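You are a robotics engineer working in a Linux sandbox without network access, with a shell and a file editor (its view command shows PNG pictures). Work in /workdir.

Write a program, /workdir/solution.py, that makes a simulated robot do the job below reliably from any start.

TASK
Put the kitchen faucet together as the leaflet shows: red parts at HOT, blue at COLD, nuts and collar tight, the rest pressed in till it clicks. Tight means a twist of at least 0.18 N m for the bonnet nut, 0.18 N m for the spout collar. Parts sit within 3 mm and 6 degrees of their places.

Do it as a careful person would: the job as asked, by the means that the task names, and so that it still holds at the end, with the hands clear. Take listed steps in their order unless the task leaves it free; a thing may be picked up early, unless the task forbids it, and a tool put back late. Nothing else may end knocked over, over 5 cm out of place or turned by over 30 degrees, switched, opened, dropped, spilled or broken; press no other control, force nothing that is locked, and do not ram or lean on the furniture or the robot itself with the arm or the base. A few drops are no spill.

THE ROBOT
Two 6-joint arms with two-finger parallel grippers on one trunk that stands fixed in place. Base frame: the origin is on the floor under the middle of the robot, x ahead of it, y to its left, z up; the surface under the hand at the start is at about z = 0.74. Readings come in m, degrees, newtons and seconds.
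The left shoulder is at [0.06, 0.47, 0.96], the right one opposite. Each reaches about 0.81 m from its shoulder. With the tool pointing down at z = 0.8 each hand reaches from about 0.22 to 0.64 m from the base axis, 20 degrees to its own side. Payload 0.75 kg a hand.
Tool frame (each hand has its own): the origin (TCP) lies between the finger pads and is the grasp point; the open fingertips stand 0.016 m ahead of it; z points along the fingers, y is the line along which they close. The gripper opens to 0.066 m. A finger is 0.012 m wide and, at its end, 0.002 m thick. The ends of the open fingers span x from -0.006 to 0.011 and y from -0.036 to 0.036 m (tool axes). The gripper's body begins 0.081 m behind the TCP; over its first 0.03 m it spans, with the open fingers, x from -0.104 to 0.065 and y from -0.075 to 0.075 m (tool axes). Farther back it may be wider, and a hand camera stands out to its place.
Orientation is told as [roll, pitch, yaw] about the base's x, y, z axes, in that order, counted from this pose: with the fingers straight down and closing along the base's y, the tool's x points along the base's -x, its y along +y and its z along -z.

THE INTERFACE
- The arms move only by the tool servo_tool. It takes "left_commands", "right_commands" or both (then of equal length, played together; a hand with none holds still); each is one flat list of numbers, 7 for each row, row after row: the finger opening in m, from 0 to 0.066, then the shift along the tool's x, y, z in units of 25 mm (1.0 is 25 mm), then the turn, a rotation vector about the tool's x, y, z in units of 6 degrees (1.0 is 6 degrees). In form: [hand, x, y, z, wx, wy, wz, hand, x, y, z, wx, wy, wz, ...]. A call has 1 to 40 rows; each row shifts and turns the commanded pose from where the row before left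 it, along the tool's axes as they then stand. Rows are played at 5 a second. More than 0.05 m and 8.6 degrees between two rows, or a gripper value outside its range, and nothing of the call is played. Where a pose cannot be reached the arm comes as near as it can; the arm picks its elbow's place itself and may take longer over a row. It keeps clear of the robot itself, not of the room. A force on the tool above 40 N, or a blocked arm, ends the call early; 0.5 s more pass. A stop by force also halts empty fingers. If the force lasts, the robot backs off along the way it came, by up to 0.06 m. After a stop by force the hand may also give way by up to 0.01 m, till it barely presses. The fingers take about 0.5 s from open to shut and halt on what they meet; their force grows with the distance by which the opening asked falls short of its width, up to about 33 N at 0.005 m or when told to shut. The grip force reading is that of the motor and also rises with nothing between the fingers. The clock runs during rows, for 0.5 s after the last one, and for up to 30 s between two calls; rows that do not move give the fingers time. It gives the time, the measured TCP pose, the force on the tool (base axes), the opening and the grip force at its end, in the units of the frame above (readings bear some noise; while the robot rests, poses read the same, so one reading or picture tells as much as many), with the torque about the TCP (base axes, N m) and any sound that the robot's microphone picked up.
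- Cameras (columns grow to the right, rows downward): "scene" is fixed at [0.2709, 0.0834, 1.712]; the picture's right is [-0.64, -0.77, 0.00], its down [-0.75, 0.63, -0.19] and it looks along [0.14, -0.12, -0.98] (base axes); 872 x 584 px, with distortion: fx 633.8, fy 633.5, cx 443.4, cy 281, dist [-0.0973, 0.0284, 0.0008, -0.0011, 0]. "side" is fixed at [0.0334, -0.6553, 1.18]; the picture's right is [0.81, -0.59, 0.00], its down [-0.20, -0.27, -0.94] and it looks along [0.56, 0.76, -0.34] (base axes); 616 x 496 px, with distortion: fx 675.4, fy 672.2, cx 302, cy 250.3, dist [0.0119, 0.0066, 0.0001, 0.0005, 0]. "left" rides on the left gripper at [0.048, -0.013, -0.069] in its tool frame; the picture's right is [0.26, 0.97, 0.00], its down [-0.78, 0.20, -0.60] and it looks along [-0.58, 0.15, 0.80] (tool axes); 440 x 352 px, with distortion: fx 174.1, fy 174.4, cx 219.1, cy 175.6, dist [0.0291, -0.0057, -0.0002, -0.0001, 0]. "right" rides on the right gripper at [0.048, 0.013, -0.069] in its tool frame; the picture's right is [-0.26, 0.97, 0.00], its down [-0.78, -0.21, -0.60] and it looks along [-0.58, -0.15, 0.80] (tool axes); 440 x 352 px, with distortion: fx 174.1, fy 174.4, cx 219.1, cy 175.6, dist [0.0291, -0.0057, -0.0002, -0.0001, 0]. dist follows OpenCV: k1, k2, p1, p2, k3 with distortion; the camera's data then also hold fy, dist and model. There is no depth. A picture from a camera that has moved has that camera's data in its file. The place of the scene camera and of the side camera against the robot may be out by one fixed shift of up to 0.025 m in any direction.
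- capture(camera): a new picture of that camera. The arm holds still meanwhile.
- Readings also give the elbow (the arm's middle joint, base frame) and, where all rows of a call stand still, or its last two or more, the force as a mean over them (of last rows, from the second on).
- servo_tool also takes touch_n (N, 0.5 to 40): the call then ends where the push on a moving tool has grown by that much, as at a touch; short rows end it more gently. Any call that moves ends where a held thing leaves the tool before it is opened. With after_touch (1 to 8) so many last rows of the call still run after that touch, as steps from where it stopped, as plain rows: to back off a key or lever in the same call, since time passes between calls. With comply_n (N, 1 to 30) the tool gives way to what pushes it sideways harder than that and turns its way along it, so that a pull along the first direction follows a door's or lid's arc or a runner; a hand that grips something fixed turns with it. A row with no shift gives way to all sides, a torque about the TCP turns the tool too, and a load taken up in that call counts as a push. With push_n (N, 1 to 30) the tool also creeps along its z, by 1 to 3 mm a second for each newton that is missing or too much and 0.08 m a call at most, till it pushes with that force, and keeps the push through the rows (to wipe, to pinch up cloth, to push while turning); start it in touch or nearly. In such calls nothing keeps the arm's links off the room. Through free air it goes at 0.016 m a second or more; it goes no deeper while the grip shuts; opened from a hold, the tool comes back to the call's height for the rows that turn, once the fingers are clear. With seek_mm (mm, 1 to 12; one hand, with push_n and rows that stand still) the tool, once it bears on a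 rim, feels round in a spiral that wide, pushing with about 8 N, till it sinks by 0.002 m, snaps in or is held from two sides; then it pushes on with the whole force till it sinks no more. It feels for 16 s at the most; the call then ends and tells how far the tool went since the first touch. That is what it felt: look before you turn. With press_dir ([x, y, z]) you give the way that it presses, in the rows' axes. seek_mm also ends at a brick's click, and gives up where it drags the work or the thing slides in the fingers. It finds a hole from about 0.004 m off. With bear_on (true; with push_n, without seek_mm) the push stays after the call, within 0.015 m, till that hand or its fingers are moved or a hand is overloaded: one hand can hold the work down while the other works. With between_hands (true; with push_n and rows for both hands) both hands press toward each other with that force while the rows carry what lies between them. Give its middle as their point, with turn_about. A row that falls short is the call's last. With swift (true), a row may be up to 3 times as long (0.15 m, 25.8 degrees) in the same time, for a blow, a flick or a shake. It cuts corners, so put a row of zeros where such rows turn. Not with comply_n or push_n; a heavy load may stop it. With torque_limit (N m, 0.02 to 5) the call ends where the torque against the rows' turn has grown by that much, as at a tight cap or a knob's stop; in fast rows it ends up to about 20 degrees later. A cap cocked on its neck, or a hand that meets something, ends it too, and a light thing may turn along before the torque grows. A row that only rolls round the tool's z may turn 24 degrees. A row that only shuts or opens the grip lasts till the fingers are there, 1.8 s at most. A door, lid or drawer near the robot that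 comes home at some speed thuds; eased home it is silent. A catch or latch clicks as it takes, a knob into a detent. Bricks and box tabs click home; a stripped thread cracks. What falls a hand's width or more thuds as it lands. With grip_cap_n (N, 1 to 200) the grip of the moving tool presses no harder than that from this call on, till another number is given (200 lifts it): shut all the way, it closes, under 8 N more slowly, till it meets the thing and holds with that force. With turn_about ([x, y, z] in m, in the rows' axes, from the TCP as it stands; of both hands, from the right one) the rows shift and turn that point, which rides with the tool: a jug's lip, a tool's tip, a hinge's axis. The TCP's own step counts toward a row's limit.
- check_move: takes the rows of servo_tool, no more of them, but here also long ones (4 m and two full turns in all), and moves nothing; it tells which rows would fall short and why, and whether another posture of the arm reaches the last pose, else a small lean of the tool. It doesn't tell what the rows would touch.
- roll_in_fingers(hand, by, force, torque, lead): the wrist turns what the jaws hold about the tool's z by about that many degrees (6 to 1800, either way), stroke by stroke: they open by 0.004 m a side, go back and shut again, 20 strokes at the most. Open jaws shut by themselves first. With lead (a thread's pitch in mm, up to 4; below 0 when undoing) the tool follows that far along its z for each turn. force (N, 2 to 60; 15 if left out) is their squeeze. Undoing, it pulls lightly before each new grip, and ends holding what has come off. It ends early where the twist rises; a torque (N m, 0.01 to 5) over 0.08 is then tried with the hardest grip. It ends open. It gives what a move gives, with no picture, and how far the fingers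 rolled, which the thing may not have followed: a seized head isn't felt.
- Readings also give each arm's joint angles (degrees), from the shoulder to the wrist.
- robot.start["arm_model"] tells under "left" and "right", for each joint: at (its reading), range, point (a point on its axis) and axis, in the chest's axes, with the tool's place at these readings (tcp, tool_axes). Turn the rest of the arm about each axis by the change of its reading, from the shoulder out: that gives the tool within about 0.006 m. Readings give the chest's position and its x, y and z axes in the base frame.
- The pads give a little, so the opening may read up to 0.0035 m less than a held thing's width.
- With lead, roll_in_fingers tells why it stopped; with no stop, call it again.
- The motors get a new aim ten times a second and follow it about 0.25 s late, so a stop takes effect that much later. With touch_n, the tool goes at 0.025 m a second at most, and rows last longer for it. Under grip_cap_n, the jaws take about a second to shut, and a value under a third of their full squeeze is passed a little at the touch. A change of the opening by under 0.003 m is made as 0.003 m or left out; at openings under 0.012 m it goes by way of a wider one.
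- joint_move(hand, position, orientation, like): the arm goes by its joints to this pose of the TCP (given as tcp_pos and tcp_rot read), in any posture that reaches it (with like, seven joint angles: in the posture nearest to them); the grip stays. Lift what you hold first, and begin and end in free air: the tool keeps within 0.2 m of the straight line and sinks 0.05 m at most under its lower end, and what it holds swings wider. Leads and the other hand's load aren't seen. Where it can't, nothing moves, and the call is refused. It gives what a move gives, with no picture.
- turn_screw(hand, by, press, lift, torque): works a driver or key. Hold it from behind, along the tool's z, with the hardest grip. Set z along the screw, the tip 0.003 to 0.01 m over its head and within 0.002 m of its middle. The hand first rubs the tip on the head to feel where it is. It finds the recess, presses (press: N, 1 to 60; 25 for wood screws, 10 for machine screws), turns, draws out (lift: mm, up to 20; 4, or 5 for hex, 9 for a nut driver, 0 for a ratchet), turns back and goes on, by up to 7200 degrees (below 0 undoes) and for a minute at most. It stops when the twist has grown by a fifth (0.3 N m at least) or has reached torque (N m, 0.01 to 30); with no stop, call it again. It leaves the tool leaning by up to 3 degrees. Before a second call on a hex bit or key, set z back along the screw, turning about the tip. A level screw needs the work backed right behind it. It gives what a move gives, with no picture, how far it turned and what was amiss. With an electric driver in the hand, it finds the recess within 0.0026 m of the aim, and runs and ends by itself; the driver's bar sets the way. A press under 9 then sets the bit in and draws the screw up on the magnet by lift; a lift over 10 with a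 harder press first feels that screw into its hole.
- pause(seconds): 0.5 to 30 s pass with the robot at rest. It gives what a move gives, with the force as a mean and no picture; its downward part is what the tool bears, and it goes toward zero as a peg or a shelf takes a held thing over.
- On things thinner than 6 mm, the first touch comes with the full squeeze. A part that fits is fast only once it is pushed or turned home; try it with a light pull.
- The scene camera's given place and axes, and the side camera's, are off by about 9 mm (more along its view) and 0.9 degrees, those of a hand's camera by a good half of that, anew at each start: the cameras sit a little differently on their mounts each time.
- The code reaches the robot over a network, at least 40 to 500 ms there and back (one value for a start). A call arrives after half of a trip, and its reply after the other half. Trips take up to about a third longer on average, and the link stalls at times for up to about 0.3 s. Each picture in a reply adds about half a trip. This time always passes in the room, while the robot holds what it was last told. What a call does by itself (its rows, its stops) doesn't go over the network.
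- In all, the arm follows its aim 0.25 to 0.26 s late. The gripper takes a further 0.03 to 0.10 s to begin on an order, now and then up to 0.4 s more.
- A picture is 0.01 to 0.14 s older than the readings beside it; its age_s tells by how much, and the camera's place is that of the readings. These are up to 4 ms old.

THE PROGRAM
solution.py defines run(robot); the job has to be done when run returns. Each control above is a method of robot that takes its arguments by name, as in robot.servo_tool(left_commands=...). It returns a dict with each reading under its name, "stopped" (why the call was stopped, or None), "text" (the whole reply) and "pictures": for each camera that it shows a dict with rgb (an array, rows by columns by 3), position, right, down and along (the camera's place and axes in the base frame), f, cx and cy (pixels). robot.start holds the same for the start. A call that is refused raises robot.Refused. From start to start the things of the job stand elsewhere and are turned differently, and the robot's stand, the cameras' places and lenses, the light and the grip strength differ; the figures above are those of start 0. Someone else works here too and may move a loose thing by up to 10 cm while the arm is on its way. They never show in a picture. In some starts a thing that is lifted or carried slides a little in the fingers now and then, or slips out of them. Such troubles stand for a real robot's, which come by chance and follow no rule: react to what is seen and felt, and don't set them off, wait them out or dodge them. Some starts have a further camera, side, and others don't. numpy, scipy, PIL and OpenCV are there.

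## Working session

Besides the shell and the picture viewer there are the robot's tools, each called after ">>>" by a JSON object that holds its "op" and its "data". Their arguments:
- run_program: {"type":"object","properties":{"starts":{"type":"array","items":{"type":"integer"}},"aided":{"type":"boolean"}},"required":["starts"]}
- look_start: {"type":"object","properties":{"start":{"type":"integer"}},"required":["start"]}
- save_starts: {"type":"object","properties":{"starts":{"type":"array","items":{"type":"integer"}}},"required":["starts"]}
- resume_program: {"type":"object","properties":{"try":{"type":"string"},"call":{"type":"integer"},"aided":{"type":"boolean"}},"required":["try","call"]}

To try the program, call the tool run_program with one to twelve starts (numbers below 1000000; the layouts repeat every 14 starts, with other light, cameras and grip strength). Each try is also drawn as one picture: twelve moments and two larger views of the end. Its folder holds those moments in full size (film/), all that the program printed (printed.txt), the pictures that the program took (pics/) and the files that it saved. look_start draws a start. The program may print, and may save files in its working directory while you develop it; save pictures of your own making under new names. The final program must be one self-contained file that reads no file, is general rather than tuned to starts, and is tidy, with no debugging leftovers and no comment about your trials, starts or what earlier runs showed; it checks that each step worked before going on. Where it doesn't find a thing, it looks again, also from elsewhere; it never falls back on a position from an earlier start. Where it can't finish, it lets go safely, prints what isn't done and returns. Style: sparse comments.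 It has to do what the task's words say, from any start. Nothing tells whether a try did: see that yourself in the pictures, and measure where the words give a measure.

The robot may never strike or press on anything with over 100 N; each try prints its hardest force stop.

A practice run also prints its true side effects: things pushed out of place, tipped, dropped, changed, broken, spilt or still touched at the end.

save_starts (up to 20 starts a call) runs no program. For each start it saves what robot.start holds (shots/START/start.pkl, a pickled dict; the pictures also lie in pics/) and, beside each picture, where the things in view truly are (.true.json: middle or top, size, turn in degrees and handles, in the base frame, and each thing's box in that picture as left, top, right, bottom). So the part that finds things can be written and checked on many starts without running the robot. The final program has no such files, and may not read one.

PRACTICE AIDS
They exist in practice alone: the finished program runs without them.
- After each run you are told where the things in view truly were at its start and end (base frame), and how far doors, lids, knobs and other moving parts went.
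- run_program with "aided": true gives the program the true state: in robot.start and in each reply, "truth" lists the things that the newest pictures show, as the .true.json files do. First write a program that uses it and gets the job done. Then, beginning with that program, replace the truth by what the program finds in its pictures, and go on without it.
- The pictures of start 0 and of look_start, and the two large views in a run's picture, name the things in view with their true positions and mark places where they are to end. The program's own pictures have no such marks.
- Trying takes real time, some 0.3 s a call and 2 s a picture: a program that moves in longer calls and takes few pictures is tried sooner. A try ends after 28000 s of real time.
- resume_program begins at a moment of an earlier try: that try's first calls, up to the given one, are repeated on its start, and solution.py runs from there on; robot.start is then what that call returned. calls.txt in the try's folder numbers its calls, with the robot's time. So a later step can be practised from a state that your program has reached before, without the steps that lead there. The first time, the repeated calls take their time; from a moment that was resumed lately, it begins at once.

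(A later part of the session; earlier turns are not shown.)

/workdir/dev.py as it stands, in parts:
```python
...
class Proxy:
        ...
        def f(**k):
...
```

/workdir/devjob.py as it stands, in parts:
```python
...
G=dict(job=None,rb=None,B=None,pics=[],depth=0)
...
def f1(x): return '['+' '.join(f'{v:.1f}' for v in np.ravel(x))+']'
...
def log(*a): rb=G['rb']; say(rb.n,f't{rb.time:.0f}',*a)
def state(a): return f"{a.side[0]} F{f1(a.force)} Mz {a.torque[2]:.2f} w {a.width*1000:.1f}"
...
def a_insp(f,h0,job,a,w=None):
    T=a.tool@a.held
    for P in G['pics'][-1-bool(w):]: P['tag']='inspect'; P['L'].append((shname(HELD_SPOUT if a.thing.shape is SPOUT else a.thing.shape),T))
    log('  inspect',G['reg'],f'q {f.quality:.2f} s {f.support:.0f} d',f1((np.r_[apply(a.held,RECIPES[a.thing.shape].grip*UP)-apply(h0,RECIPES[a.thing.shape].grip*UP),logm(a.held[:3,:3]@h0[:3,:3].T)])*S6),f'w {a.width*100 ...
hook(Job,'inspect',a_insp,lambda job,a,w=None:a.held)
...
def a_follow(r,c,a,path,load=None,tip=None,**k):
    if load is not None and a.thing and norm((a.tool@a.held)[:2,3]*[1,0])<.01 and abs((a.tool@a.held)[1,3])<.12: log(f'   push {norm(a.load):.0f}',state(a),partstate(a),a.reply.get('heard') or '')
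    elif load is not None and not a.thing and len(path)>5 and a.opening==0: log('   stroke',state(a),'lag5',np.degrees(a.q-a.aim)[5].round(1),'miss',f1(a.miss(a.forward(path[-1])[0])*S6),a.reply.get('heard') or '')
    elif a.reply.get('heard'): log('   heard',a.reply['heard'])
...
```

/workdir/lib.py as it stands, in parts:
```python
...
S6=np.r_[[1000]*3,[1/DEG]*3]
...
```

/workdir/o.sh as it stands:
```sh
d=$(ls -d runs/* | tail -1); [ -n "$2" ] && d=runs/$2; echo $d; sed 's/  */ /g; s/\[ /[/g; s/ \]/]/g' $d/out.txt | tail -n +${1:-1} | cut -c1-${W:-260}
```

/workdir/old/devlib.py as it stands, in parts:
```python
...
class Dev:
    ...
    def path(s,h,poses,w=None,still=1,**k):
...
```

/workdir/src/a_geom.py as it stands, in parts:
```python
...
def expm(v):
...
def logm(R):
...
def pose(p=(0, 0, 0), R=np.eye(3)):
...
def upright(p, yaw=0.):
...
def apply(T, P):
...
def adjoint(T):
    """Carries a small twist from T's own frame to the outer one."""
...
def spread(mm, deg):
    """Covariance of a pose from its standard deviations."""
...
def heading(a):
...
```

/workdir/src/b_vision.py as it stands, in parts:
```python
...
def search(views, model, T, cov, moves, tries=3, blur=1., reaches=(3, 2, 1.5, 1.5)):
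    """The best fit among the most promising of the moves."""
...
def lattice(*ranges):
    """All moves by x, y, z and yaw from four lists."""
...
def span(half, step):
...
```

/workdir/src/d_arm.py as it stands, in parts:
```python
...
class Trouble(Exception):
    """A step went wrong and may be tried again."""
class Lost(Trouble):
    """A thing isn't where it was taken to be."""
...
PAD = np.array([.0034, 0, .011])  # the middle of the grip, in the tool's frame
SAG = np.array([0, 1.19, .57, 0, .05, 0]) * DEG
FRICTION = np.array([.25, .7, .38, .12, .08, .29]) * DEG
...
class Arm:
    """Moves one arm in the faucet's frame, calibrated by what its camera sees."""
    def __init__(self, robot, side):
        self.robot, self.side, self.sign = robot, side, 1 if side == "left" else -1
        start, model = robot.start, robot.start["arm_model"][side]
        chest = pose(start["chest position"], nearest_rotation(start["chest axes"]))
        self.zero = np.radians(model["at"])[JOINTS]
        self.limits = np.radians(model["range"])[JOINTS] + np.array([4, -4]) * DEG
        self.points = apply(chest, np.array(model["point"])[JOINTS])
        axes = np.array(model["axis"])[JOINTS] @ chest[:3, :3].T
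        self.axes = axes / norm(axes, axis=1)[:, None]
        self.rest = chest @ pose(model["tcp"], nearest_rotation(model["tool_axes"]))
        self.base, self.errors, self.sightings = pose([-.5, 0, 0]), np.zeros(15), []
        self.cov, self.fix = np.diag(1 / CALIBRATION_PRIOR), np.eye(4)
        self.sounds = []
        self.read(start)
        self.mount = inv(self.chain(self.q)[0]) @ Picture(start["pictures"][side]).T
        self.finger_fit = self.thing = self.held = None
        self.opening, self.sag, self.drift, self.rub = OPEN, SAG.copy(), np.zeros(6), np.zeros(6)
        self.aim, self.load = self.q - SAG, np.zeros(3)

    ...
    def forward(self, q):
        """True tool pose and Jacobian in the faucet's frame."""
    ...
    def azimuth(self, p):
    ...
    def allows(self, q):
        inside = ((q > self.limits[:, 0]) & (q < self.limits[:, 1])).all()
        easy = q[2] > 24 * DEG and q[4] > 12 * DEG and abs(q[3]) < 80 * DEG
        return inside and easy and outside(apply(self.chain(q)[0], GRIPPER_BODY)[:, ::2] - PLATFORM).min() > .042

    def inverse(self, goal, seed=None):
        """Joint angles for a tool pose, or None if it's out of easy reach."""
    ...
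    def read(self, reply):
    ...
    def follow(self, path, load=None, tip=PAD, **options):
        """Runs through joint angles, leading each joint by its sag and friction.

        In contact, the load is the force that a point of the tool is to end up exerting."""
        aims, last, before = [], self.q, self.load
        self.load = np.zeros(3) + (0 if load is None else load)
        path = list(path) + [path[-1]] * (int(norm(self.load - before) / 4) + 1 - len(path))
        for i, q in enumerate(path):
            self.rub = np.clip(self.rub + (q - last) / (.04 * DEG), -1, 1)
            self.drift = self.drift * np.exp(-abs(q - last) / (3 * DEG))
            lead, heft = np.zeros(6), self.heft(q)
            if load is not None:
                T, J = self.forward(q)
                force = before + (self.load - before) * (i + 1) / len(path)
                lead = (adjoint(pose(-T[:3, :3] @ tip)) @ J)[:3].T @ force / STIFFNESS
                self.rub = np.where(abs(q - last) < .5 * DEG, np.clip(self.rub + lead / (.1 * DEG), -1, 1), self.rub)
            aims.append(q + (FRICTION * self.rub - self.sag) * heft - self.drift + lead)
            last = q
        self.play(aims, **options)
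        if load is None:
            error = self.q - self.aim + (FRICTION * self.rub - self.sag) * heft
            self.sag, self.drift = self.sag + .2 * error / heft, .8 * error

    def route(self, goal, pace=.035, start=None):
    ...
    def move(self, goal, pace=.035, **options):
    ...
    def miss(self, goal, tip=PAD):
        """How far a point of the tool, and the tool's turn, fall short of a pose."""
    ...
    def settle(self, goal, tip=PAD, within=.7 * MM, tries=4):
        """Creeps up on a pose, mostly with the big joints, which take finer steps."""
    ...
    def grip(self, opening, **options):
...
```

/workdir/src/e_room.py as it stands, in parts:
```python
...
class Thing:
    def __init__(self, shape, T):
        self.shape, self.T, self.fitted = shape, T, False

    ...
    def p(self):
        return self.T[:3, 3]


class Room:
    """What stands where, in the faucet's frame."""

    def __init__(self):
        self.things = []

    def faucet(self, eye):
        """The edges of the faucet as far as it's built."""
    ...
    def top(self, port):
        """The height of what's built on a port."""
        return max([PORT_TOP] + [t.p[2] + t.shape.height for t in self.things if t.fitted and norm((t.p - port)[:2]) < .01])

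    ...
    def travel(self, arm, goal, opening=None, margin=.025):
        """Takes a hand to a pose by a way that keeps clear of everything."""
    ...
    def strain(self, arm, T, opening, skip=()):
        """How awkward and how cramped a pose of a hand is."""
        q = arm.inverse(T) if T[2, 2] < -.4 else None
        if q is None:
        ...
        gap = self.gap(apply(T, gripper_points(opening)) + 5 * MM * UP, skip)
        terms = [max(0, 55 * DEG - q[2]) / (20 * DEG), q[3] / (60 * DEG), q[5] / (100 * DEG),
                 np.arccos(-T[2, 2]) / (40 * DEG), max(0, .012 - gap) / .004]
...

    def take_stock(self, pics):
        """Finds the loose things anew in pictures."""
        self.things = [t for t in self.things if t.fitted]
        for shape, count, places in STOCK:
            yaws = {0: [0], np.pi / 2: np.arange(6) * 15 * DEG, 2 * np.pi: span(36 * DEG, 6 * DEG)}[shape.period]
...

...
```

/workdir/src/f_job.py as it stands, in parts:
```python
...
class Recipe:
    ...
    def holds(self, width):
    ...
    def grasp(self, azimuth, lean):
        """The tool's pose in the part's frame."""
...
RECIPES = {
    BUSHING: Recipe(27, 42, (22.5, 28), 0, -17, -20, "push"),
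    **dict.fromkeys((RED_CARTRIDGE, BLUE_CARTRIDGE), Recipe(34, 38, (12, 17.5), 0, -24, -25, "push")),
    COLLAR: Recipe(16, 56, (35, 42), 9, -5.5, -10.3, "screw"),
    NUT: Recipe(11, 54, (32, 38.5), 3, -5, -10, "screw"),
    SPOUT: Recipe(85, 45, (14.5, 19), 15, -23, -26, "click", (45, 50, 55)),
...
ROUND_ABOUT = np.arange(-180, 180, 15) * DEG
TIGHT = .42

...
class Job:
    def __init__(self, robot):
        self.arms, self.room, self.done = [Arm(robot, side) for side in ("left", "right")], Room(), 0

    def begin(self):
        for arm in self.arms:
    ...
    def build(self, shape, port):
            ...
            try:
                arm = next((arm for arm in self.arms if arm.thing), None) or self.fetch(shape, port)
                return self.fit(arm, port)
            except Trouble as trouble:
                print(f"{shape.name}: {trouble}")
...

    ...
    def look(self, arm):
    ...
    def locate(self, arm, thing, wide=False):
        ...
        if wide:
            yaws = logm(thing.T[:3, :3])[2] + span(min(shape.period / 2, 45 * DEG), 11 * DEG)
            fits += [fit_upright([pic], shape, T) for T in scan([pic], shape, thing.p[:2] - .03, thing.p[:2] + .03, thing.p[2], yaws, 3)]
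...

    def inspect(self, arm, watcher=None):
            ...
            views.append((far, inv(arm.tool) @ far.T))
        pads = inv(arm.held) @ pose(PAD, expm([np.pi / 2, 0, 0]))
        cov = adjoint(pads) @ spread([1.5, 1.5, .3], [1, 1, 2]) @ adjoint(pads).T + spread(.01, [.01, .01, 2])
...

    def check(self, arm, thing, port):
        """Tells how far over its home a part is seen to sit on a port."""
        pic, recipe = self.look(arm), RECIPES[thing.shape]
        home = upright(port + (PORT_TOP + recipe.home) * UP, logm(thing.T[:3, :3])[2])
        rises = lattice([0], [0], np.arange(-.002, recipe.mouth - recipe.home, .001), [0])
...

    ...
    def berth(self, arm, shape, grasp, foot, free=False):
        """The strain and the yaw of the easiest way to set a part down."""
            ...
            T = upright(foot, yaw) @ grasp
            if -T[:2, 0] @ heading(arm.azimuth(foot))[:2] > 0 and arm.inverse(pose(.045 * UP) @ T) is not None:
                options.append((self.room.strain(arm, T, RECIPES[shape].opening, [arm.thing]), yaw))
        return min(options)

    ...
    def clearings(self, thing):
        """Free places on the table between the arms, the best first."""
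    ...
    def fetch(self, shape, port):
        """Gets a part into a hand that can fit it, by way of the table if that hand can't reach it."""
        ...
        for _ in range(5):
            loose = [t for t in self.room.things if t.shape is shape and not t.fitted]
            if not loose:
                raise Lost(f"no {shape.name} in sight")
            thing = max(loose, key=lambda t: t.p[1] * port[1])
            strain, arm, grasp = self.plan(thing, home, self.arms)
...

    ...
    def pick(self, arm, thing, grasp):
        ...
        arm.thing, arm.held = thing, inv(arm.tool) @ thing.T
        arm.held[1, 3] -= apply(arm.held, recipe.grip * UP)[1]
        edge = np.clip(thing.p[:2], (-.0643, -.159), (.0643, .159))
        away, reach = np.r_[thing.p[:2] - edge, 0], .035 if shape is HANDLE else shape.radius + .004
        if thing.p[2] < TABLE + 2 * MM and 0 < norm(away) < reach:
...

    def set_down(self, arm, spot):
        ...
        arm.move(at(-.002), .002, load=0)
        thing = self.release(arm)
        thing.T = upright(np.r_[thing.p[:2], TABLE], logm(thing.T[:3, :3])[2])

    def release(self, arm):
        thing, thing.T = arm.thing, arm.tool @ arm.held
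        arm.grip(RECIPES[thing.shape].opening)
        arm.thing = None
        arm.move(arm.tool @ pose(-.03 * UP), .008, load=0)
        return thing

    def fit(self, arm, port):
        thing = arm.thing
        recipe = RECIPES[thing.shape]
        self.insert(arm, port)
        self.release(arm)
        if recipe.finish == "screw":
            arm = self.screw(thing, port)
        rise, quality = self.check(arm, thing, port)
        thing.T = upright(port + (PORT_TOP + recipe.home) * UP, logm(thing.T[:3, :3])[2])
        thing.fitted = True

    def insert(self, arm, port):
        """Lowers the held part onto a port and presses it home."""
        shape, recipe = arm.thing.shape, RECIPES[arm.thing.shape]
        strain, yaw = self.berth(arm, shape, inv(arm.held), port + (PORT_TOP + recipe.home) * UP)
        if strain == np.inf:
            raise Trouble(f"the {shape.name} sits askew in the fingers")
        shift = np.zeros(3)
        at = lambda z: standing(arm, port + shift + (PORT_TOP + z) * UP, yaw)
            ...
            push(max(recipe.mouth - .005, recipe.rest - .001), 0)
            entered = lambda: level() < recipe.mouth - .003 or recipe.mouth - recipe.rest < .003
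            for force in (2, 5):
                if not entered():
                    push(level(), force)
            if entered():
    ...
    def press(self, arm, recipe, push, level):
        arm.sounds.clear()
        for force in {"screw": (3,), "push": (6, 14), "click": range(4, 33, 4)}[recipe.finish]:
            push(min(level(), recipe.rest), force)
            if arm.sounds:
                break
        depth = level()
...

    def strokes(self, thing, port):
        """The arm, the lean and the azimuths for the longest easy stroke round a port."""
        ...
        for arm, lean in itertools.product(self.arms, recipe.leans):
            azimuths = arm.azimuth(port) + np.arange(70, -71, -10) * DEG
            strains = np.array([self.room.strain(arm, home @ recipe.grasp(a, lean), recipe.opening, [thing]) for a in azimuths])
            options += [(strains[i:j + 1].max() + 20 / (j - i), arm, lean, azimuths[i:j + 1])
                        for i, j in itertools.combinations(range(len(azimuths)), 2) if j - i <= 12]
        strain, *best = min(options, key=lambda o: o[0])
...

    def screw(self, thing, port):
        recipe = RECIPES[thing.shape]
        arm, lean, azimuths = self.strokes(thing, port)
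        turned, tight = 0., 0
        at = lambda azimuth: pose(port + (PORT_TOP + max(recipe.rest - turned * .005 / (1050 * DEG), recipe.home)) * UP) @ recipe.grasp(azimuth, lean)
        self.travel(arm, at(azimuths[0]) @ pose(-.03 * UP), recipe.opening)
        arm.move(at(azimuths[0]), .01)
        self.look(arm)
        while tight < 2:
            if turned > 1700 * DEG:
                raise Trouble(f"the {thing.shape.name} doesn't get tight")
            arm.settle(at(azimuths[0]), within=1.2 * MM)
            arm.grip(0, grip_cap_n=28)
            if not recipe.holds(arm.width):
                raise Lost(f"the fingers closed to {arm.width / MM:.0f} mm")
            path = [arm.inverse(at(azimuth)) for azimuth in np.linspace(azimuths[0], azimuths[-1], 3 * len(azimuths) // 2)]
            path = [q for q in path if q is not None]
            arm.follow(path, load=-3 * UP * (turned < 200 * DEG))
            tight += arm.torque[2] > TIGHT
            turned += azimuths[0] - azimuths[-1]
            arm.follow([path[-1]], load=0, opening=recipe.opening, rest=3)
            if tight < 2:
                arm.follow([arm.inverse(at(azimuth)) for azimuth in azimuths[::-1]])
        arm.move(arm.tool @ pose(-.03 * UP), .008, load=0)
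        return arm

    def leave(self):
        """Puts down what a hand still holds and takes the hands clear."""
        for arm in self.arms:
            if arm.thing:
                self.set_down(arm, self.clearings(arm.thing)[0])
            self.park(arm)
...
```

```bash
cd /workdir && python3 - <<'E'
s=open('src/d_arm.py').read()
s=s.replace("q[2] > 24 * DEG","q[2] > 21 * DEG")
s=s.replace('''            error = self.q - self.aim + (FRICTION * self.rub - self.sag) * heft
            self.sag, self.drift = self.sag + .2 * error / heft, .8 * error
''','''            error = np.clip(self.q - self.aim + (FRICTION * self.rub - self.sag) * heft, -DEG, DEG)
            self.sag, self.drift = np.clip(self.sag + .2 * error / heft, SAG - .5 * DEG, SAG + .5 * DEG), .8 * error
''')
s=s.replace("self.finger_fit = self.thing = self.held = None","self.finger_fit = self.thing = self.held = self.gripped = None")
open('src/d_arm.py','w').write(s)

s=open('src/e_room.py').read()
s=s.replace("self.shape, self.T, self.fitted = shape, T, False","self.shape, self.T, self.seated, self.fitted = shape, T, False, False")
s=s.replace('''        return self.T[:3, 3]

''','''        return self.T[:3, 3]

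    @property
    def yaw(self):
        return np.arctan2(self.T[1, 0] - self.T[0, 1], self.T[0, 0] + self.T[1, 1])

    def on(self, port):
        return norm((self.p - port)[:2]) < .008 and self.p[2] > SLAB

''',1)
s=s.replace("if t.fitted and norm((t.p - port)[:2]) < .01])","if t.fitted and t.on(port)])")
s=s.replace("max(0, 55 * DEG - q[2]) / (20 * DEG)","max(0, 66 * DEG - q[2]) / (15 * DEG)")
s=s.replace("self.things = [t for t in self.things if t.fitted]\n        for shape, count","self.things = [t for t in self.things if t.seated]\n        for shape, count")
open('src/e_room.py','w').write(s)

s=open('src/f_job.py').read()
s=s.replace("TIGHT = .42","TIGHT, PITCH = .45, .005 / (1050 * DEG)")
s=s.replace('''                arm = next((arm for arm in self.arms if arm.thing), None) or self.fetch(shape, port)
                return self.fit(arm, port)
''','''                thing = next((t for t in self.room.things if t.shape is shape and t.seated and t.on(port)), None)
                if not thing:
                    self.arm = next((arm for arm in self.arms if arm.thing), None) or self.fetch(shape, port)
                    self.insert(self.arm, port)
                    thing = self.release(self.arm, port)
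                return self.finish(thing, port)
''')
s=s.replace('''        self.arms, self.room, self.done = [Arm(robot, side) for side in ("left", "right")], Room(), 0
''','''        self.arms, self.room, self.done = [Arm(robot, side) for side in ("left", "right")], Room(), 0
        self.arm = None
''')
s=s.replace("yaws = logm(thing.T[:3, :3])[2] + span","yaws = thing.yaw + span")
a=s.index("        pads = inv(arm.held)"); b=s.index("    def check(")
s=s[:a]+'''        pads = inv(arm.gripped) @ pose(PAD, expm([np.pi / 2, 0, 0]))
        cov = lambda deg: adjoint(pads) @ spread([1.5, 1.5, .3], [.6, .6, deg]) @ adjoint(pads).T + spread(.01, [.01, .01, 2])
        model = HELD_SPOUT if shape is SPOUT else shape
        slides = pads @ lattice(*[span(.009, .0015)] * 2, [0], span(20 * DEG, 4 * DEG)) @ inv(pads)
        fit, slid = Fit(views, model, arm.gripped, cov(.7)), search(views, model, arm.gripped, cov(3), slides)
        if slid.quality * slid.support > 1.3 * fit.quality * fit.support:
            fit, arm.gripped = slid, slid.T
        arm.held = fit.T
        return fit

'''+s[b:]
s=s.replace("home = upright(port + (PORT_TOP + recipe.home) * UP, logm(thing.T[:3, :3])[2])","home = upright(port + (PORT_TOP + recipe.home) * UP, thing.yaw)")
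s=s.replace('''            if -T[:2, 0] @ heading(arm.azimuth(foot))[:2] > 0 and arm.inverse(pose(.045 * UP) @ T) is not None:
                options.append((self.room.strain(arm, T, RECIPES[shape].opening, [arm.thing]), yaw))
''','''            if -T[:2, 0] @ heading(arm.azimuth(foot))[:2] > 0:
                options.append((max(self.room.strain(arm, pose(z * UP) @ T, RECIPES[shape].opening, [arm.thing]) for z in (0, .05)), yaw))
''')
s=s.replace("t.shape is shape and not t.fitted]\n            if not loose","t.shape is shape and not t.seated]\n            if not loose")
s=s.replace("thing = max(loose, key=lambda t: t.p[1] * port[1])","thing = max(loose, key=lambda t: t.on(port) + t.p[1] * port[1])")
s=s.replace('''apply(arm.held, recipe.grip * UP)[1]
''','''apply(arm.held, recipe.grip * UP)[1]
        arm.gripped = arm.held
''')
a=s.index("        thing = self.release(arm)\n        thing.T = upright(np.r_"); b=s.index("    def insert(")
s=s[:a]+'''        self.release(arm)

    def release(self, arm, port=None):
        thing, thing.T = arm.thing, arm.tool @ arm.held
        thing.T = upright(np.r_[thing.p[:2], TABLE] if port is None else port + thing.p[2] * UP, thing.yaw)
        arm.grip(RECIPES[thing.shape].opening)
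        arm.thing, thing.seated = None, port is not None
        arm.move(arm.tool @ pose(-.03 * UP), .008, load=0)
        return thing

    def finish(self, thing, port):
        recipe = RECIPES[thing.shape]
        if recipe.finish == "screw":
            self.screw(thing, port)
        rise, quality = self.check(self.arm, thing, port)
        thing.T = upright(port + (PORT_TOP + recipe.home) * UP, thing.yaw)
        thing.fitted = True

'''+s[b:]
s=s.replace('''        strain, yaw = self.berth(arm, shape, inv(arm.held), port + (PORT_TOP + recipe.home) * UP)
        if strain == np.inf:
''','''        strain, yaw = self.berth(arm, shape, inv(arm.held), port + (PORT_TOP + recipe.home) * UP)
        if strain == np.inf:
            self.set_down(arm, self.clearings(arm.thing)[0])
''')
s=s.replace('''            entered = lambda: level() < recipe.mouth - .003 or recipe.mouth - recipe.rest < .003
            for force in (2, 5):
                if not entered():
''','''            entered = lambda: level() < recipe.mouth - .0035 or recipe.mouth - recipe.rest < .003
            for force in (3, 6, 10):
                if not entered() and (force < 10 or level() < recipe.mouth - MM):
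''')
s=s.replace('''{"screw": (3,), "push": (6, 14), "click": range(4, 33, 4)}[recipe.finish]:
            push(min(level(), recipe.rest), force)
            if arm.sounds:
''','''[4] if recipe.finish == "screw" else range(4, 33, 4):
            push(min(level(), recipe.rest), force)
            if arm.sounds or recipe.finish == "push" and force > 14 and level() < recipe.home + MM:
''')
a=s.index("    def screw("); b=s.index("    def leave(")
s=s[:a]+'''    def screw(self, thing, port):
        """Turns a nut down stroke by stroke, till a gentle grip slips on it twice running."""
        recipe = RECIPES[thing.shape]
        arm, lean, azimuths = self.strokes(thing, port)
        at = lambda azimuth: pose(thing.p) @ recipe.grasp(azimuth, lean)
        arc = lambda a, b: [q for q in (arm.inverse(at(x)) for x in np.linspace(a, b, 2 + int(abs(b - a) / (7.5 * DEG)))[1:]) if q is not None]
        self.arm, turned, tight = arm, 0., 0
        thing.T = upright(port + np.clip(thing.p[2], PORT_TOP + recipe.home, PORT_TOP + recipe.rest) * UP)
        self.travel(arm, at(azimuths[0]) @ pose(-.03 * UP), recipe.opening)
        arm.move(at(azimuths[0]), .01)
        self.look(arm)
        while tight < 2:
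            if turned > 2000 * DEG:
                raise Trouble(f"the {thing.shape.name} doesn't get tight")
            arm.settle(at(azimuths[0]), within=1.2 * MM, tries=2)
            arm.grip(0, grip_cap_n=21 if turned < 1300 * DEG else 200)
            if not recipe.holds(arm.width):
                thing.seated = False
                raise Lost(f"the fingers closed to {arm.width / MM:.0f} mm")
            for a, b in zip(azimuths, azimuths[1:]):
                arm.follow(arc(a, b), load=-3 * UP * (turned < 200 * DEG))
                turned, tight = turned + a - b, tight + 1 if arm.torque[2] > TIGHT else 0
                thing.T[2, 3] = max(thing.p[2] - PITCH * (a - b), PORT_TOP + recipe.home)
                if tight == 2:
                    break
            arm.follow(arc(a, b)[-1:], load=0, opening=recipe.opening, rest=3)
            if tight < 2:
                arm.follow(arc(b, azimuths[0]))
        arm.move(arm.tool @ pose(-.03 * UP), .008, load=0)

'''+s[b:]
s=s.replace("azimuths = arm.azimuth(port) + np.arange(70, -71, -10) * DEG","azimuths = arm.azimuth(port) + np.arange(60, -61, -10) * DEG")
s=s.replace('''azimuths[i:j + 1])
                        for i, j in itertools.combinations(range(len(azimuths)), 2) if j - i <= 12]''','''azimuths[i:j + 1:2])
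                        for i, j in itertools.combinations(range(len(azimuths)), 2) if (j - i) % 2 == 0]''')
open('src/f_job.py','w').write(s)

s=open('devjob.py').read()
s=s.replace("""elif load is not None and not a.thing and len(path)>5 and a.opening==0: log('   stroke',state(a),'lag5',np.degrees(a.q-a.aim)[5].round(1),'miss',f1(a.miss(a.forward(path[-1])[0])*S6),a.reply.get('heard') or '')""",
"""elif load is not None and not a.thing and a.opening==0: G.setdefault('mz',[]).append(f"{a.torque[2]*100:.0f}"+(a.reply.get('heard') or '')); G['last']=state(a)
    elif G.get('mz'): log('   stroke',' '.join(G.pop('mz')),G['last'])""")
s=s.replace("log('  inspect',G['reg'],","log('  inspect'+'-SLID'*(a.gripped is f.T),G['reg'],")
open('devjob.py','w').write(s)
E
python3 t40.py 28 | cut -c1-200
```

```text
28 stock 27 [('cartridge board', '[-16.4 231.2 740.6]'), ('spout board', '[-10.2 -232.3 740.7]'), ('spout', '[64.5 -215.9 741.8]'), ('bonnet nut', '[-219.8 197.0 740.1]'), ('bonnet nut', '[-162.7 52.0
   spout bushing 6.9 right az 45 lean 28 pick 4.7 place 2.2 az 45 (2s)
   red cartridge 0.7 left az -30 lean 10 pick 0.1 place 0.6 az -45 (1s)
   blue cartridge 9.0 left az 45 lean 42 pick 3.3 place 5.6 az -45 (2s)
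   spout collar 1.7 left az -75 lean 28 pick 0.6 place 1.1 az -45 strokes left 28 [-17. -77.] (3s)
   bonnet nut 0.7 left az -45 lean 10 pick 0.2 place 0.5 az -45 strokes left 20 [  20. -100.] (2s)
   bonnet nut 0.9 right az 60 lean 20 pick 0.5 place 0.4 az 60 strokes right 10 [ 89. -11.] (3s)
   spout 6.6 right az 89 lean 45 pick 3.0 place 3.6 az 90 (0s)
   cross handle 9.0 left az -53 lean 20 pick 8.8 place 0.3 az -45 relay 11.6 left az -53 lean 20 pick 8.8 [-180.0 -7.1 740.0] (2s)
   cross handle 1.0 right az 79 lean 20 pick 0.7 place 0.3 az 45 (0s)
   red button 3.8 left az -30 lean 20 pick 3.0 place 0.7 az -45 (2s)
   blue button inf relay 6.3 left az -15 lean 10 pick 2.6 [-166.7 7.1 740.0] (6s)
```

>>> {"op": "run_program", "data": {"starts": [28,29,31,32,35,36,37,38], "aided": true}}

```text
start 28: the simulator could not run this start; take another

start 29: the program ran to its end; ended at 1888 s after 939 calls; force stops 0; side effects: none; picture: runs/026_start29/film.png
truly, at the start (base frame, m): red valve cartridge middle [0.406, 0.26, 0.772], turned -98.0 degrees; blue valve cartridge middle [0.46, 0.252, 0.772], turned -98.0 degrees; spout bushing middle [0.406, -0.261, 0.778], turned -86.0 degrees; bonnet nut middle [0.423, 0.142, 0.749], turned -104.0 degrees; bonnet nut middle [0.35, 0.131, 0.749], turned -80.0 degrees; cross handle middle [0.34, -0.067, 0.756], turned -70.0 degrees; cross handle middle [0.332, -0.157, 0.756], turned -89.0 degrees; red index button middle [0.51, 0.245, 0.76], turned -98.0 degrees; blue index button middle [0.554, 0.239, 0.76], turned -98.0 degrees; spout collar middle [0.331, 0.022, 0.752], turned -85.0 degrees; gooseneck spout middle [0.498, -0.221, 0.852], turned -86.0 degrees; spout board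 middle [0.48, -0.24, 0.762], turned -86.0 degrees; cartridge board middle [0.477, 0.25, 0.749], turned -98.0 degrees
truly, at the end (base frame, m): red valve cartridge middle [0.51, 0.101, 0.838], turned -114.0 degrees; blue valve cartridge middle [0.51, -0.102, 0.838], turned -148.0 degrees; spout bushing middle [0.51, 0.0, 0.829], turned -115.0 degrees; bonnet nut middle [0.51, 0.101, 0.834], turned -140.0 degrees; bonnet nut middle [0.51, -0.102, 0.834], turned -142.0 degrees; cross handle middle [0.51, 0.101, 0.866], turned -91.0 degrees; cross handle middle [0.51, -0.102, 0.866], turned -91.0 degrees; red index button middle [0.51, 0.101, 0.885], turned -115.0 degrees; blue index button middle [0.51, -0.102, 0.885], turned -157.0 degrees; spout collar middle [0.51, 0.0, 0.837], turned -86.0 degrees; gooseneck spout middle [0.455, 0.0, 0.918], turned -90.0 degrees; spout board middle [0.477, -0.243, 0.762], turned -88.0 degrees; cartridge board middle [0.477, 0.25, 0.749], turned -98.0 degrees
blue cartridge: the fingers closed to 23 mm
done 11

start 31: the program ran to its end; ended at 3370 s after 1823 calls; force stops 5, the hardest at 40 N; side effects: none; picture: runs/026_start31/film.png
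truly, at the start (base frame, m): red valve cartridge middle [0.41, 0.219, 0.772], turned -72.0 degrees; blue valve cartridge middle [0.462, 0.237, 0.772], turned -72.0 degrees; spout bushing middle [0.404, -0.241, 0.778], turned -82.0 degrees; bonnet nut middle [0.325, 0.196, 0.749], turned -73.0 degrees; bonnet nut middle [0.409, 0.023, 0.749], turned -86.0 degrees; cross handle middle [0.304, -0.079, 0.756], turned -53.0 degrees; cross handle middle [0.314, -0.226, 0.756], turned -61.0 degrees; red index button middle [0.509, 0.252, 0.76], turned -72.0 degrees; blue index button middle [0.552, 0.266, 0.76], turned -72.0 degrees; spout collar middle [0.419, 0.088, 0.752], turned -67.0 degrees; gooseneck spout middle [0.493, -0.195, 0.852], turned -82.0 degrees; spout board middle [0.477, -0.215, 0.762], turned -82.0 degrees; cartridge board middle [0.478, 0.242, 0.749], turned -72.0 degrees
truly, at the end (base frame, m): red valve cartridge middle [0.51, 0.101, 0.838], turned -89.0 degrees; blue valve cartridge middle [0.51, -0.102, 0.838], turned -178.0 degrees; spout bushing middle [0.509, 0.0, 0.829], turned -33.0 degrees; bonnet nut middle [0.51, 0.101, 0.834], turned -91.0 degrees; bonnet nut middle [0.51, -0.102, 0.834], turned -142.0 degrees; cross handle middle [0.51, 0.101, 0.866], turned -1.0 degrees; cross handle middle [0.51, -0.102, 0.866], turned -91.0 degrees; red index button middle [0.357, 0.019, 0.75], turned 135.0 degrees; blue index button middle [0.551, 0.267, 0.76], turned -71.0 degrees; spout collar middle [0.51, 0.0, 0.837], turned -116.0 degrees; gooseneck spout middle [0.455, -0.001, 0.918], turned -89.0 degrees; cartridge board middle [0.478, 0.243, 0.749], turned -72.0 degrees; spout board middle [0.477, -0.218, 0.762], turned -84.0 degrees
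red cartridge: the fingers closed to 23 mm
red cartridge: the fingers closed to 23 mm
red cartridge: the fingers closed to 23 mm
red button: the red button won't go in
red button: stopped in row 3 (left hand): the force on the tool passed its limit at 40 N (the readings are from after the stop); the commanded pose is now the measured one
red button: the red button won't go in
red button: the red button won't go in
red button: stopped in row 3 (left hand): the force on the tool passed its limit at 40 N (the readings are from after the stop); the commanded pose is now the measured one
red button: stopped in row 3 (left hand): the force on the tool passed its limit at 40 N (the readings are from after the stop); the commanded pose is now the measured one
red button: stopped in row 3 (left hand): the force on the tool passed its limit at 40 N (the readings are from after the stop); the commanded pose is now the measured one
red button: stopped in row 3 (left hand): the force on the tool passed its limit at 40 N (the readings are from after the stop); the commanded pose is now the measured one
red button: the left hand can't reach [-0.    0.1   0.91]
red button: the red button sits askew in the fingers
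GAVE UP gave up on the red button
done 9

start 32: the program ran to its end; ended at 1254 s after 383 calls; force stops 0; side effects: none; picture: runs/026_start32/film.png
truly, at the start (base frame, m): red valve cartridge middle [0.427, 0.263, 0.772], turned -92.0 degrees; blue valve cartridge middle [0.482, 0.261, 0.772], turned -92.0 degrees; spout bushing middle [0.4, -0.285, 0.778], turned -77.0 degrees; bonnet nut middle [0.355, 0.243, 0.749], turned -87.0 degrees; bonnet nut middle [0.275, 0.027, 0.749], turned -88.0 degrees; cross handle middle [0.384, -0.053, 0.756], turned -113.0 degrees; cross handle middle [0.319, -0.234, 0.756], turned -56.0 degrees; red index button middle [0.531, 0.259, 0.76], turned -92.0 degrees; blue index button middle [0.576, 0.257, 0.76], turned -92.0 degrees; spout collar middle [0.421, 0.155, 0.752], turned -89.0 degrees; gooseneck spout middle [0.485, -0.231, 0.852], turned -77.0 degrees; spout board middle [0.471, -0.253, 0.762], turned -77.0 degrees; wall plate middle [0.653, 0.715, 0.951], turned -93.0 degrees; wall plate middle [0.651, 0.622, 0.957], turned -93.0 degrees; wall plate middle [0.651, 0.623, 0.951], turned -94.0 degrees
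truly, at the end (base frame, m): red valve cartridge middle [0.427, 0.263, 0.772], turned -92.0 degrees; blue valve cartridge middle [0.482, 0.261, 0.772], turned -92.0 degrees; spout bushing middle [0.4, -0.285, 0.778], turned -77.0 degrees; bonnet nut middle [0.355, 0.243, 0.749], turned -87.0 degrees; bonnet nut middle [0.275, 0.027, 0.749], turned -88.0 degrees; cross handle middle [0.384, -0.053, 0.756], turned -113.0 degrees; cross handle middle [0.319, -0.234, 0.756], turned -56.0 degrees; red index button middle [0.531, 0.259, 0.76], turned -92.0 degrees; blue index button middle [0.576, 0.257, 0.76], turned -92.0 degrees; spout collar middle [0.421, 0.155, 0.752], turned -89.0 degrees; gooseneck spout middle [0.485, -0.231, 0.852], turned -77.0 degrees; spout board middle [0.471, -0.253, 0.762], turned -77.0 degrees; cartridge board middle [0.499, 0.26, 0.749], turned -92.0 degrees
spout bushing: no spout bushing in sight
spout bushing: no spout bushing in sight
spout bushing: no spout bushing in sight
spout bushing: no spout bushing in sight
spout bushing: no spout bushing in sight
spout bushing: no spout bushing in sight
spout bushing: no spout bushing in sight
spout bushing: no spout bushing in sight
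spout bushing: no spout bushing in sight
spout bushing: no spout bushing in sight
GAVE UP gave up on the spout bushing
done 0

start 35: the simulator could not run this start; take another

start 36: the program did not end by itself; ended at 403 s after 141 calls; force stops 0; side effects: none; picture: runs/026_start36/film.png
truly, at the start (base frame, m): red valve cartridge middle [0.415, 0.28, 0.772], turned -89.0 degrees; blue valve cartridge middle [0.47, 0.281, 0.772], turned -89.0 degrees; spout bushing middle [0.345, -0.274, 0.778], turned -92.0 degrees; bonnet nut middle [0.349, 0.188, 0.749], turned -97.0 degrees; bonnet nut middle [0.29, 0.046, 0.749], turned -72.0 degrees; cross handle middle [0.416, 0.013, 0.756], turned -73.0 degrees; cross handle middle [0.307, -0.061, 0.756], turned -65.0 degrees; red index button middle [0.52, 0.282, 0.76], turned -89.0 degrees; blue index button middle [0.565, 0.283, 0.76], turned -89.0 degrees; spout collar middle [0.395, 0.119, 0.752], turned -66.0 degrees; gooseneck spout middle [0.441, -0.243, 0.852], turned -92.0 degrees; spout board middle [0.422, -0.26, 0.762], turned -92.0 degrees; cartridge board middle [0.487, 0.281, 0.749], turned -89.0 degrees
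truly, at the end (base frame, m): red valve cartridge middle [0.415, 0.28, 0.772], turned -89.0 degrees; blue valve cartridge middle [0.47, 0.281, 0.772], turned -89.0 degrees; spout bushing middle [0.345, -0.274, 0.778], turned -92.0 degrees; bonnet nut middle [0.349, 0.188, 0.749], turned -97.0 degrees; bonnet nut middle [0.29, 0.046, 0.749], turned -72.0 degrees; cross handle middle [0.416, 0.013, 0.756], turned -73.0 degrees; cross handle middle [0.307, -0.061, 0.756], turned -65.0 degrees; red index button middle [0.52, 0.282, 0.76], turned -89.0 degrees; blue index button middle [0.565, 0.283, 0.76], turned -89.0 degrees; spout collar middle [0.395, 0.119, 0.752], turned -66.0 degrees; gooseneck spout middle [0.441, -0.243, 0.852], turned -92.0 degrees; spout board middle [0.422, -0.26, 0.762], turned -92.0 degrees; faucet leaflet middle [0.784, 0.055, 0.873], turned -90.0 degrees; cartridge board middle [0.487, 0.281, 0.749], turned -89.0 degrees
spout bushing: no spout bushing in sight
spout bushing: no spout bushing in sight
spout bushing: no spout bushing in sight

start 37: the simulator could not run this start; take another

start 38: the program ran to its end; ended at 1919 s after 790 calls; force stops 0; side effects: faucet spout is still touched; picture: runs/026_start38/film.png
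truly, at the start (base frame, m): red valve cartridge middle [0.432, 0.237, 0.772], turned -83.0 degrees; blue valve cartridge middle [0.486, 0.244, 0.772], turned -83.0 degrees; spout bushing middle [0.453, -0.255, 0.778], turned -88.0 degrees; bonnet nut middle [0.326, 0.236, 0.749], turned -86.0 degrees; bonnet nut middle [0.32, 0.078, 0.749], turned -104.0 degrees; cross handle middle [0.392, -0.086, 0.756], turned -108.0 degrees; cross handle middle [0.316, -0.23, 0.756], turned -106.0 degrees; red index button middle [0.536, 0.25, 0.76], turned -83.0 degrees; blue index button middle [0.58, 0.256, 0.76], turned -83.0 degrees; spout collar middle [0.418, 0.1, 0.752], turned -91.0 degrees; gooseneck spout middle [0.546, -0.217, 0.852], turned -88.0 degrees; cartridge board middle [0.503, 0.246, 0.749], turned -83.0 degrees; spout board middle [0.529, -0.236, 0.762], turned -88.0 degrees; faucet leaflet middle [0.726, 0.048, 0.873], turned -90.0 degrees
truly, at the end (base frame, m): red valve cartridge middle [0.51, 0.102, 0.838], turned -90.0 degrees; blue valve cartridge middle [0.51, -0.102, 0.838], turned -121.0 degrees; spout bushing middle [0.51, 0.0, 0.829], turned -135.0 degrees; bonnet nut middle [0.51, 0.102, 0.834], turned -97.0 degrees; bonnet nut middle [0.51, -0.102, 0.834], turned -156.0 degrees; cross handle middle [0.392, -0.086, 0.756], turned -108.0 degrees; cross handle middle [0.316, -0.23, 0.756], turned -106.0 degrees; red index button middle [0.536, 0.25, 0.76], turned -83.0 degrees; blue index button middle [0.581, 0.256, 0.76], turned -83.0 degrees; spout collar middle [0.51, 0.0, 0.837], turned -118.0 degrees; gooseneck spout middle [0.311, 0.059, 1.07], turned -170.0 degrees; cartridge board middle [0.504, 0.246, 0.749], turned -83.0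 degrees
red cartridge: the fingers closed to 23 mm
spout: the right hand can't reach [-0.   -0.01  0.94]
spout: the right hand can't reach [-0.18  0.01  0.82]
spout: the right hand can't reach [-0.16  0.02  0.85]
spout: the right hand can't reach [-0.16  0.02  0.85]
spout: the right hand can't reach [-0.16  0.02  0.85]
spout: the right hand can't reach [-0.16  0.02  0.85]
spout: the right hand can't reach [-0.16  0.02  0.85]
spout: the right hand can't reach [-0.16  0.02  0.85]
spout: the right hand can't reach [-0.16  0.02  0.85]
spout: the right hand can't reach [-0.16  0.02  0.85]
GAVE UP gave up on the spout
^^^^
  File "/workdir/devjob.py", line 30, in g
    r=f(*a,**k)
  File "/workdir/src/f_job.py", line 269, in set_down
    self.travel(arm, at(.03))
    ~~~~~~~~~~~^^^^^^^^^^^^^^
  File "/workdir/src/f_job.py", line 98, in travel
    self.room.travel(arm, goal, opening)
    ~~~~~~~~~~~~~~~~^^^^^^^^^^^^^^^^^^^^
  File "/workdir/src/e_room.py", line 63, in travel
    raise Trouble(f"the {arm.side} hand can't reach {goal[:3, 3].round(3)}")
lib.Trouble: the right hand can't reach [-0.16  0.02  0.85]
```

```bash
cd /workdir; free -g | head -2; cat /sys/fs/cgroup/memory.max 2>/dev/null; ls runs | tail -9; tail -3 runs/026_start36/printed.txt; for n in 32 36; do W=420 sh o.sh 1 026_start$n | head -3; done; W=170 sh o.sh 1 026_start29 | grep -E "STEP|CHECK|TROUBLE|stroke|FINAL|END|SLID|snap"
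```

```text
               total        used        free      shared  buff/cache   available
Mem:               3           0           3           0           0           3
025_start30
026_start28
026_start29
026_start31
026_start32
026_start35
026_start36
026_start37
026_start38
spout bushing: no spout bushing in sight
spout bushing: no spout bushing in sight
spout bushing: no spout bushing in sight
runs/026_start32
39 t82 stock 16 pics: cartridge board [-10.9 259.6 740.8], spout board [-39.0 -252.7 740.8], spout [31.9 -219.7 742.0], bonnet nut [-234.4 26.4 740.3], bonnet nut [-154.5 242.6 740.3], spout collar [-88.8 155.4 740.6], cross handle [-125.4 -53.1 740.5], cross handle [-190.3 -234.0 740.3], red cartridge [-83.0 262.9 744.2], blue cartridge [-27.8 260.5 744.1], red button [21.5 258.6 753.0], blue button [66.9 257.1 753.
39 t82 B [-509.4 -0.5 0.0] 0.0
runs/026_start36
39 t82 stock 16 pics: cartridge board [-22.4 281.1 740.7], spout board [-87.9 -260.8 740.7], spout [-12.9 -245.6 741.9], bonnet nut [-220.3 46.0 740.5], bonnet nut [-161.0 187.4 740.3], spout collar [-114.4 118.5 740.5], cross handle [-93.5 12.9 740.4], cross handle [-201.7 -61.5 740.3], red cartridge [-95.2 280.1 743.9], blue cartridge [-39.8 280.8 744.1], red button [9.8 281.4 753.0], blue button [56.0 283.5 753.0]
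39 t82 B [-509.4 -0.9 0.0] 0.1
39 t85 STEP 0 spout bushing cpu 40
52 t134 inspect-SLID reg[-0.2 -0.0 -0.1] q 0.64 s 48 d [-0.9 -0.1 2.6 -0.0 0.9 0.0] w 26.1 foot[-110.6 -158.9 -37.2] tilt[1.1 0.7] | true-est [0.3 -1.7 1.2] yaw 5 tilt 1
82 t177 CHECK spout bushing reg[0.1 0.0 0.1] rise 0.3 q 0.76 yaw -30.0 | true-est [0.3 -0.1 0.0] yaw -25 tilt 0
82 t177 STEP 1 red cartridge cpu 59
118 t232 CHECK red cartridge reg[-0.1 -0.1 -0.0] rise 0.7 q 0.72 yaw -14.9 | true-est [0.2 -0.7 0.0] yaw -24 tilt 0
118 t232 STEP 2 blue cartridge cpu 62
129 t253 TROUBLE Lost the fingers closed to 23 mm
230 t471 CHECK blue cartridge reg[0.0 -0.2 -0.2] rise 0.4 q 0.65 yaw -44.9 | true-est [0.5 -0.5 0.0] yaw -58 tilt 0
230 t471 STEP 3 spout collar cpu 119
273 t580 strokes left 28.0 [-16. -76.]
283 t599 stroke 12 9 5 l F[0.6 0.3 5.4] Mz 0.05 w 40.0
289 t612 stroke 11 9 15 l F[-8.7 7.8 2.3] Mz 0.15 w 37.4
295 t624 stroke 10 11 13 l F[-10.9 7.1 3.4] Mz 0.13 w 40.3
302 t638 stroke 11 8 12 l F[-6.0 5.3 0.2] Mz 0.12 w 40.0
310 t653 stroke 10 8 10 l F[-14.6 9.8 -0.1] Mz 0.10 w 37.7
318 t668 stroke 8 14 13 l F[-11.6 8.9 -0.4] Mz 0.13 w 40.3
324 t681 stroke 8 9 12 l F[-13.9 11.2 2.4] Mz 0.12 w 40.0
330 t695 stroke 7 9 17 l F[-10.1 7.0 1.2] Mz 0.17 w 37.7
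336 t708 stroke 9 9 10 l F[-13.4 11.6 1.4] Mz 0.10 w 40.3
342 t721 stroke 8 10 17 l F[-12.4 8.6 1.5] Mz 0.17 w 40.0
348 t734 stroke 8 6 12 l F[-11.7 10.8 0.1] Mz 0.12 w 37.4
354 t747 stroke 14 7 9 l F[-10.4 8.2 0.2] Mz 0.09 w 40.3
360 t760 stroke 9 11 11 l F[-14.1 10.5 1.5] Mz 0.11 w 40.3
366 t772 stroke 12 6 12 l F[-12.6 10.0 1.9] Mz 0.12 w 37.4
372 t785 stroke 9 11 11 l F[-11.5 9.2 0.1] Mz 0.11 w 40.3
378 t797 stroke 11 10 14 l F[-11.1 8.0 0.0] Mz 0.14 w 40.3
384 t810 stroke 8 9 13 l F[-13.1 10.1 0.2] Mz 0.13 w 37.4
391 t824 stroke 10 10 10 l F[-12.0 8.9 -0.6] Mz 0.10 w 40.3
397 t837 stroke 33 30 59 l F[-9.4 4.5 -0.2] Mz 0.59 w 39.7
401 t846 stroke 62 l F[13.2 -15.1 -10.2] Mz 0.62 w 40.0
403 t849 CHECK spout collar reg- rise 1.5 q 0.67 yaw -0.0 | true-est [0.3 -0.1 0.3] yaw 4 tilt 0
403 t849 STEP 4 bonnet nut cpu 179
440 t909 strokes left 20.0 [21. -99.]
453 t935 stroke 6 10 8 12 15 8 l F[-3.8 1.8 4.5] Mz 0.08 w 34.8
462 t954 stroke 13 11 6 10 14 11 l F[-10.9 4.5 0.6] Mz 0.11 w 37.1
471 t975 stroke 8 9 10 5 12 17 l F[-12.7 7.3 -0.4] Mz 0.17 w 37.1
481 t996 stroke 11 13 6 12 11 12 l F[-12.1 7.0 0.1] Mz 0.12 w 34.8
490 t1015 stroke 11 13 8 11 12 10 l F[-11.4 5.6 0.8] Mz 0.10 w 37.1
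500 t1036 stroke 9 9 8 6 9 10 l F[-11.3 5.7 0.3] Mz 0.10 w 37.1
510 t1056 stroke 12 11 10 13 12 18 l F[-12.6 8.2 0.2] Mz 0.18 w 34.8
519 t1078 stroke 11 7 8 7 9 14 l F[-2.5 1.0 1.0] Mz 0.14 w 36.8
528 t1097 stroke 10 9 8 7 10 -1 l F[-5.4 3.2 1.6] Mz -0.01 w 35.7
537 t1117 stroke 31 -15 23 9 52 23 l F[-10.6 6.2 -0.7] Mz 0.23 w 37.1
546 t1138 stroke 53 -4 33 3 53 18 l F[-8.1 1.3 1.0] Mz 0.18 w 34.2
551 t1150 stroke 69 63 l F[26.9 -23.4 -11.2] Mz 0.63 w 34.2
553 t1152 CHECK bonnet nut reg- rise 0.2 q 0.60 yaw 0.0 | true-est [0.2 -0.7 0.0] yaw -50 tilt 0
553 t1152 STEP 5 bonnet nut cpu 184
594 t1225 strokes right 20.0 [89. -11.]
604 t1247 stroke 11 8 12 16 14 r F[-6.6 -8.2 -0.1] Mz 0.14 w 34.8
613 t1266 stroke 10 12 10 14 12 r F[-8.8 -8.0 3.8] Mz 0.12 w 34.8
621 t1283 stroke 9 15 -1 14 13 r F[-9.7 -9.5 0.2] Mz 0.13 w 34.8
630 t1301 stroke 16 8 12 14 15 r F[-9.3 -8.8 1.0] Mz 0.15 w 34.8
638 t1318 stroke 10 -7 11 7 12 r F[-8.3 -8.2 -1.1] Mz 0.12 w 34.8
648 t1338 stroke 10 9 10 12 12 r F[-10.4 -11.4 1.6] Mz 0.12 w 34.8
658 t1357 stroke 14 9 10 9 16 r F[-8.8 -9.9 1.0] Mz 0.16 w 34.8
666 t1374 stroke 13 6 13 16 15 r F[-9.8 -10.6 2.0] Mz 0.15 w 34.8
674 t1391 stroke 5 0 9 11 10 r F[-8.3 -8.9 2.4] Mz 0.10 w 34.8
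683 t1410 stroke 9 5 7 10 14 r F[-5.9 -8.5 -0.8] Mz 0.14 w 34.8
691 t1427 stroke 9 10 10 14 14 r F[-7.2 -7.3 -1.2] Mz 0.14 w 34.8
699 t1444 stroke 12 5 14 9 21 r F[-9.2 -9.1 0.6] Mz 0.21 w 34.8
707 t1462 stroke 43 54 -6 51 28 r F[2.5 -2.4 -1.2] Mz 0.28 w 34.8
713 t1475 stroke 1 68 59 r F[-18.7 -16.5 12.6] Mz 0.59 w 34.8
715 t1477 CHECK bonnet nut reg[-0.1 -0.2 -0.0] rise 0.3 q 0.68 yaw -0.0 | true-est [0.5 -0.5 0.0] yaw -53 tilt 0
715 t1477 STEP 6 spout cpu 192
763 t1554 push 24 r F[1.4 0.7 20.2] Mz -0.05 w 18.0 foot[-1.6 -0.7 -29.1] tilt[0.6 -0.2] yaw -0.2 snap
767 t1560 CHECK spout reg[-0.1 -0.0 -0.1] rise -2.6 q 0.78 yaw 0.5 | true-est [1.8 -0.1 0.0] yaw 0 tilt 0
767 t1560 STEP 7 cross handle cpu 197
780 t1585 inspect-SLID reg[-0.1 0.0 -0.1] q 0.54 s 57 d [0.1 -0.1 -0.9 -0.0 -11.9 -0.3] w 25.5 foot[-166.2 35.7 -56.7] tilt[-10.6 5.0] yaw 20.2 | true-est [-1.4 0.7 -10.3
812 t1634 push 8 l F[-4.8 5.5 9.4] Mz -0.13 w 25.2 foot[-0.7 1.2 16.1] tilt[0.1 -0.1] yaw 0.0 snap
816 t1640 CHECK cross handle reg[-0.1 -0.1 -0.2] rise 0.9 q 0.67 yaw 2.5 | true-est [0.2 -0.7 0.3] yaw -1 tilt 0
816 t1640 STEP 8 cross handle cpu 200
828 t1662 inspect-SLID reg[0.0 0.1 0.1] q 0.53 s 53 d [0.3 -0.0 0.8 0.0 -12.3 0.4] w 25.5 foot[-175.9 -52.7 -57.2] tilt[-8.4 -8.5] yaw 0.2 | true-est [-2.6 -3.0 -7.8] yaw
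842 t1688 push 16 r F[-4.8 -4.4 14.8] Mz 0.15 w 25.5 foot[-0.4 -0.9 15.5] tilt[0.0 0.2] yaw 0.3 snap
846 t1694 CHECK cross handle reg[-0.1 -0.1 -0.2] rise 0.1 q 0.58 yaw -1.6 | true-est [0.5 -0.5 0.3] yaw -1 tilt 1
846 t1694 STEP 9 red button cpu 203
867 t1732 inspect-SLID reg[-0.0 -0.1 0.2] q 0.70 s 15 d [0.3 -0.0 -0.4 -0.0 -4.2 0.0] w 17.1 foot[1.2 -0.3 49.7] tilt[-3.0 2.9] | true-est [0.0 -0.3 0.3] yaw -23 tilt 0
881 t1750 push 8 l F[1.9 -2.9 7.6] Mz 0.04 w 17.1 foot[-0.5 0.4 42.0] tilt[0.1 -0.0] snap
885 t1757 CHECK red button reg[-0.1 0.1 -0.0] rise -0.1 q 0.67 yaw -15.1 | true-est [0.2 -0.7 -0.3] yaw -25 tilt 0
885 t1757 STEP 10 blue button cpu 206
931 t1875 push 8 r F[2.7 2.1 11.4] Mz 0.04 w 17.1 foot[-0.3 -0.4 42.1] tilt[0.1 0.2] snap
935 t1881 CHECK blue button reg[-0.4 -0.1 0.1] rise -0.1 q 0.59 yaw -60.0 | true-est [0.5 -0.5 -0.3] yaw -67 tilt 0
FINAL spout bushing | true-est [0.3 -0.1 0.0] yaw -25 tilt 0
FINAL red cartridge | true-est [0.2 -0.7 0.0] yaw -24 tilt 0
FINAL blue cartridge | true-est [0.5 -0.5 0.0] yaw -58 tilt 0
FINAL spout collar | true-est [0.3 -0.1 0.3] yaw 4 tilt 0
FINAL bonnet nut | true-est [0.2 -0.7 0.0] yaw -50 tilt 0
FINAL bonnet nut | true-est [0.5 -0.5 0.0] yaw -52 tilt 0
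FINAL spout | true-est [1.8 -0.1 0.0] yaw 0 tilt 0
FINAL cross handle | true-est [0.2 -0.7 0.3] yaw -1 tilt 0
FINAL cross handle | true-est [0.5 -0.5 0.3] yaw -1 tilt 0
FINAL red button | true-est [0.2 -0.7 -0.3] yaw -25 tilt 0
FINAL blue button | true-est [0.5 -0.5 -0.3] yaw -67 tilt 0
939 t1886 END done 11 cpu 234
```

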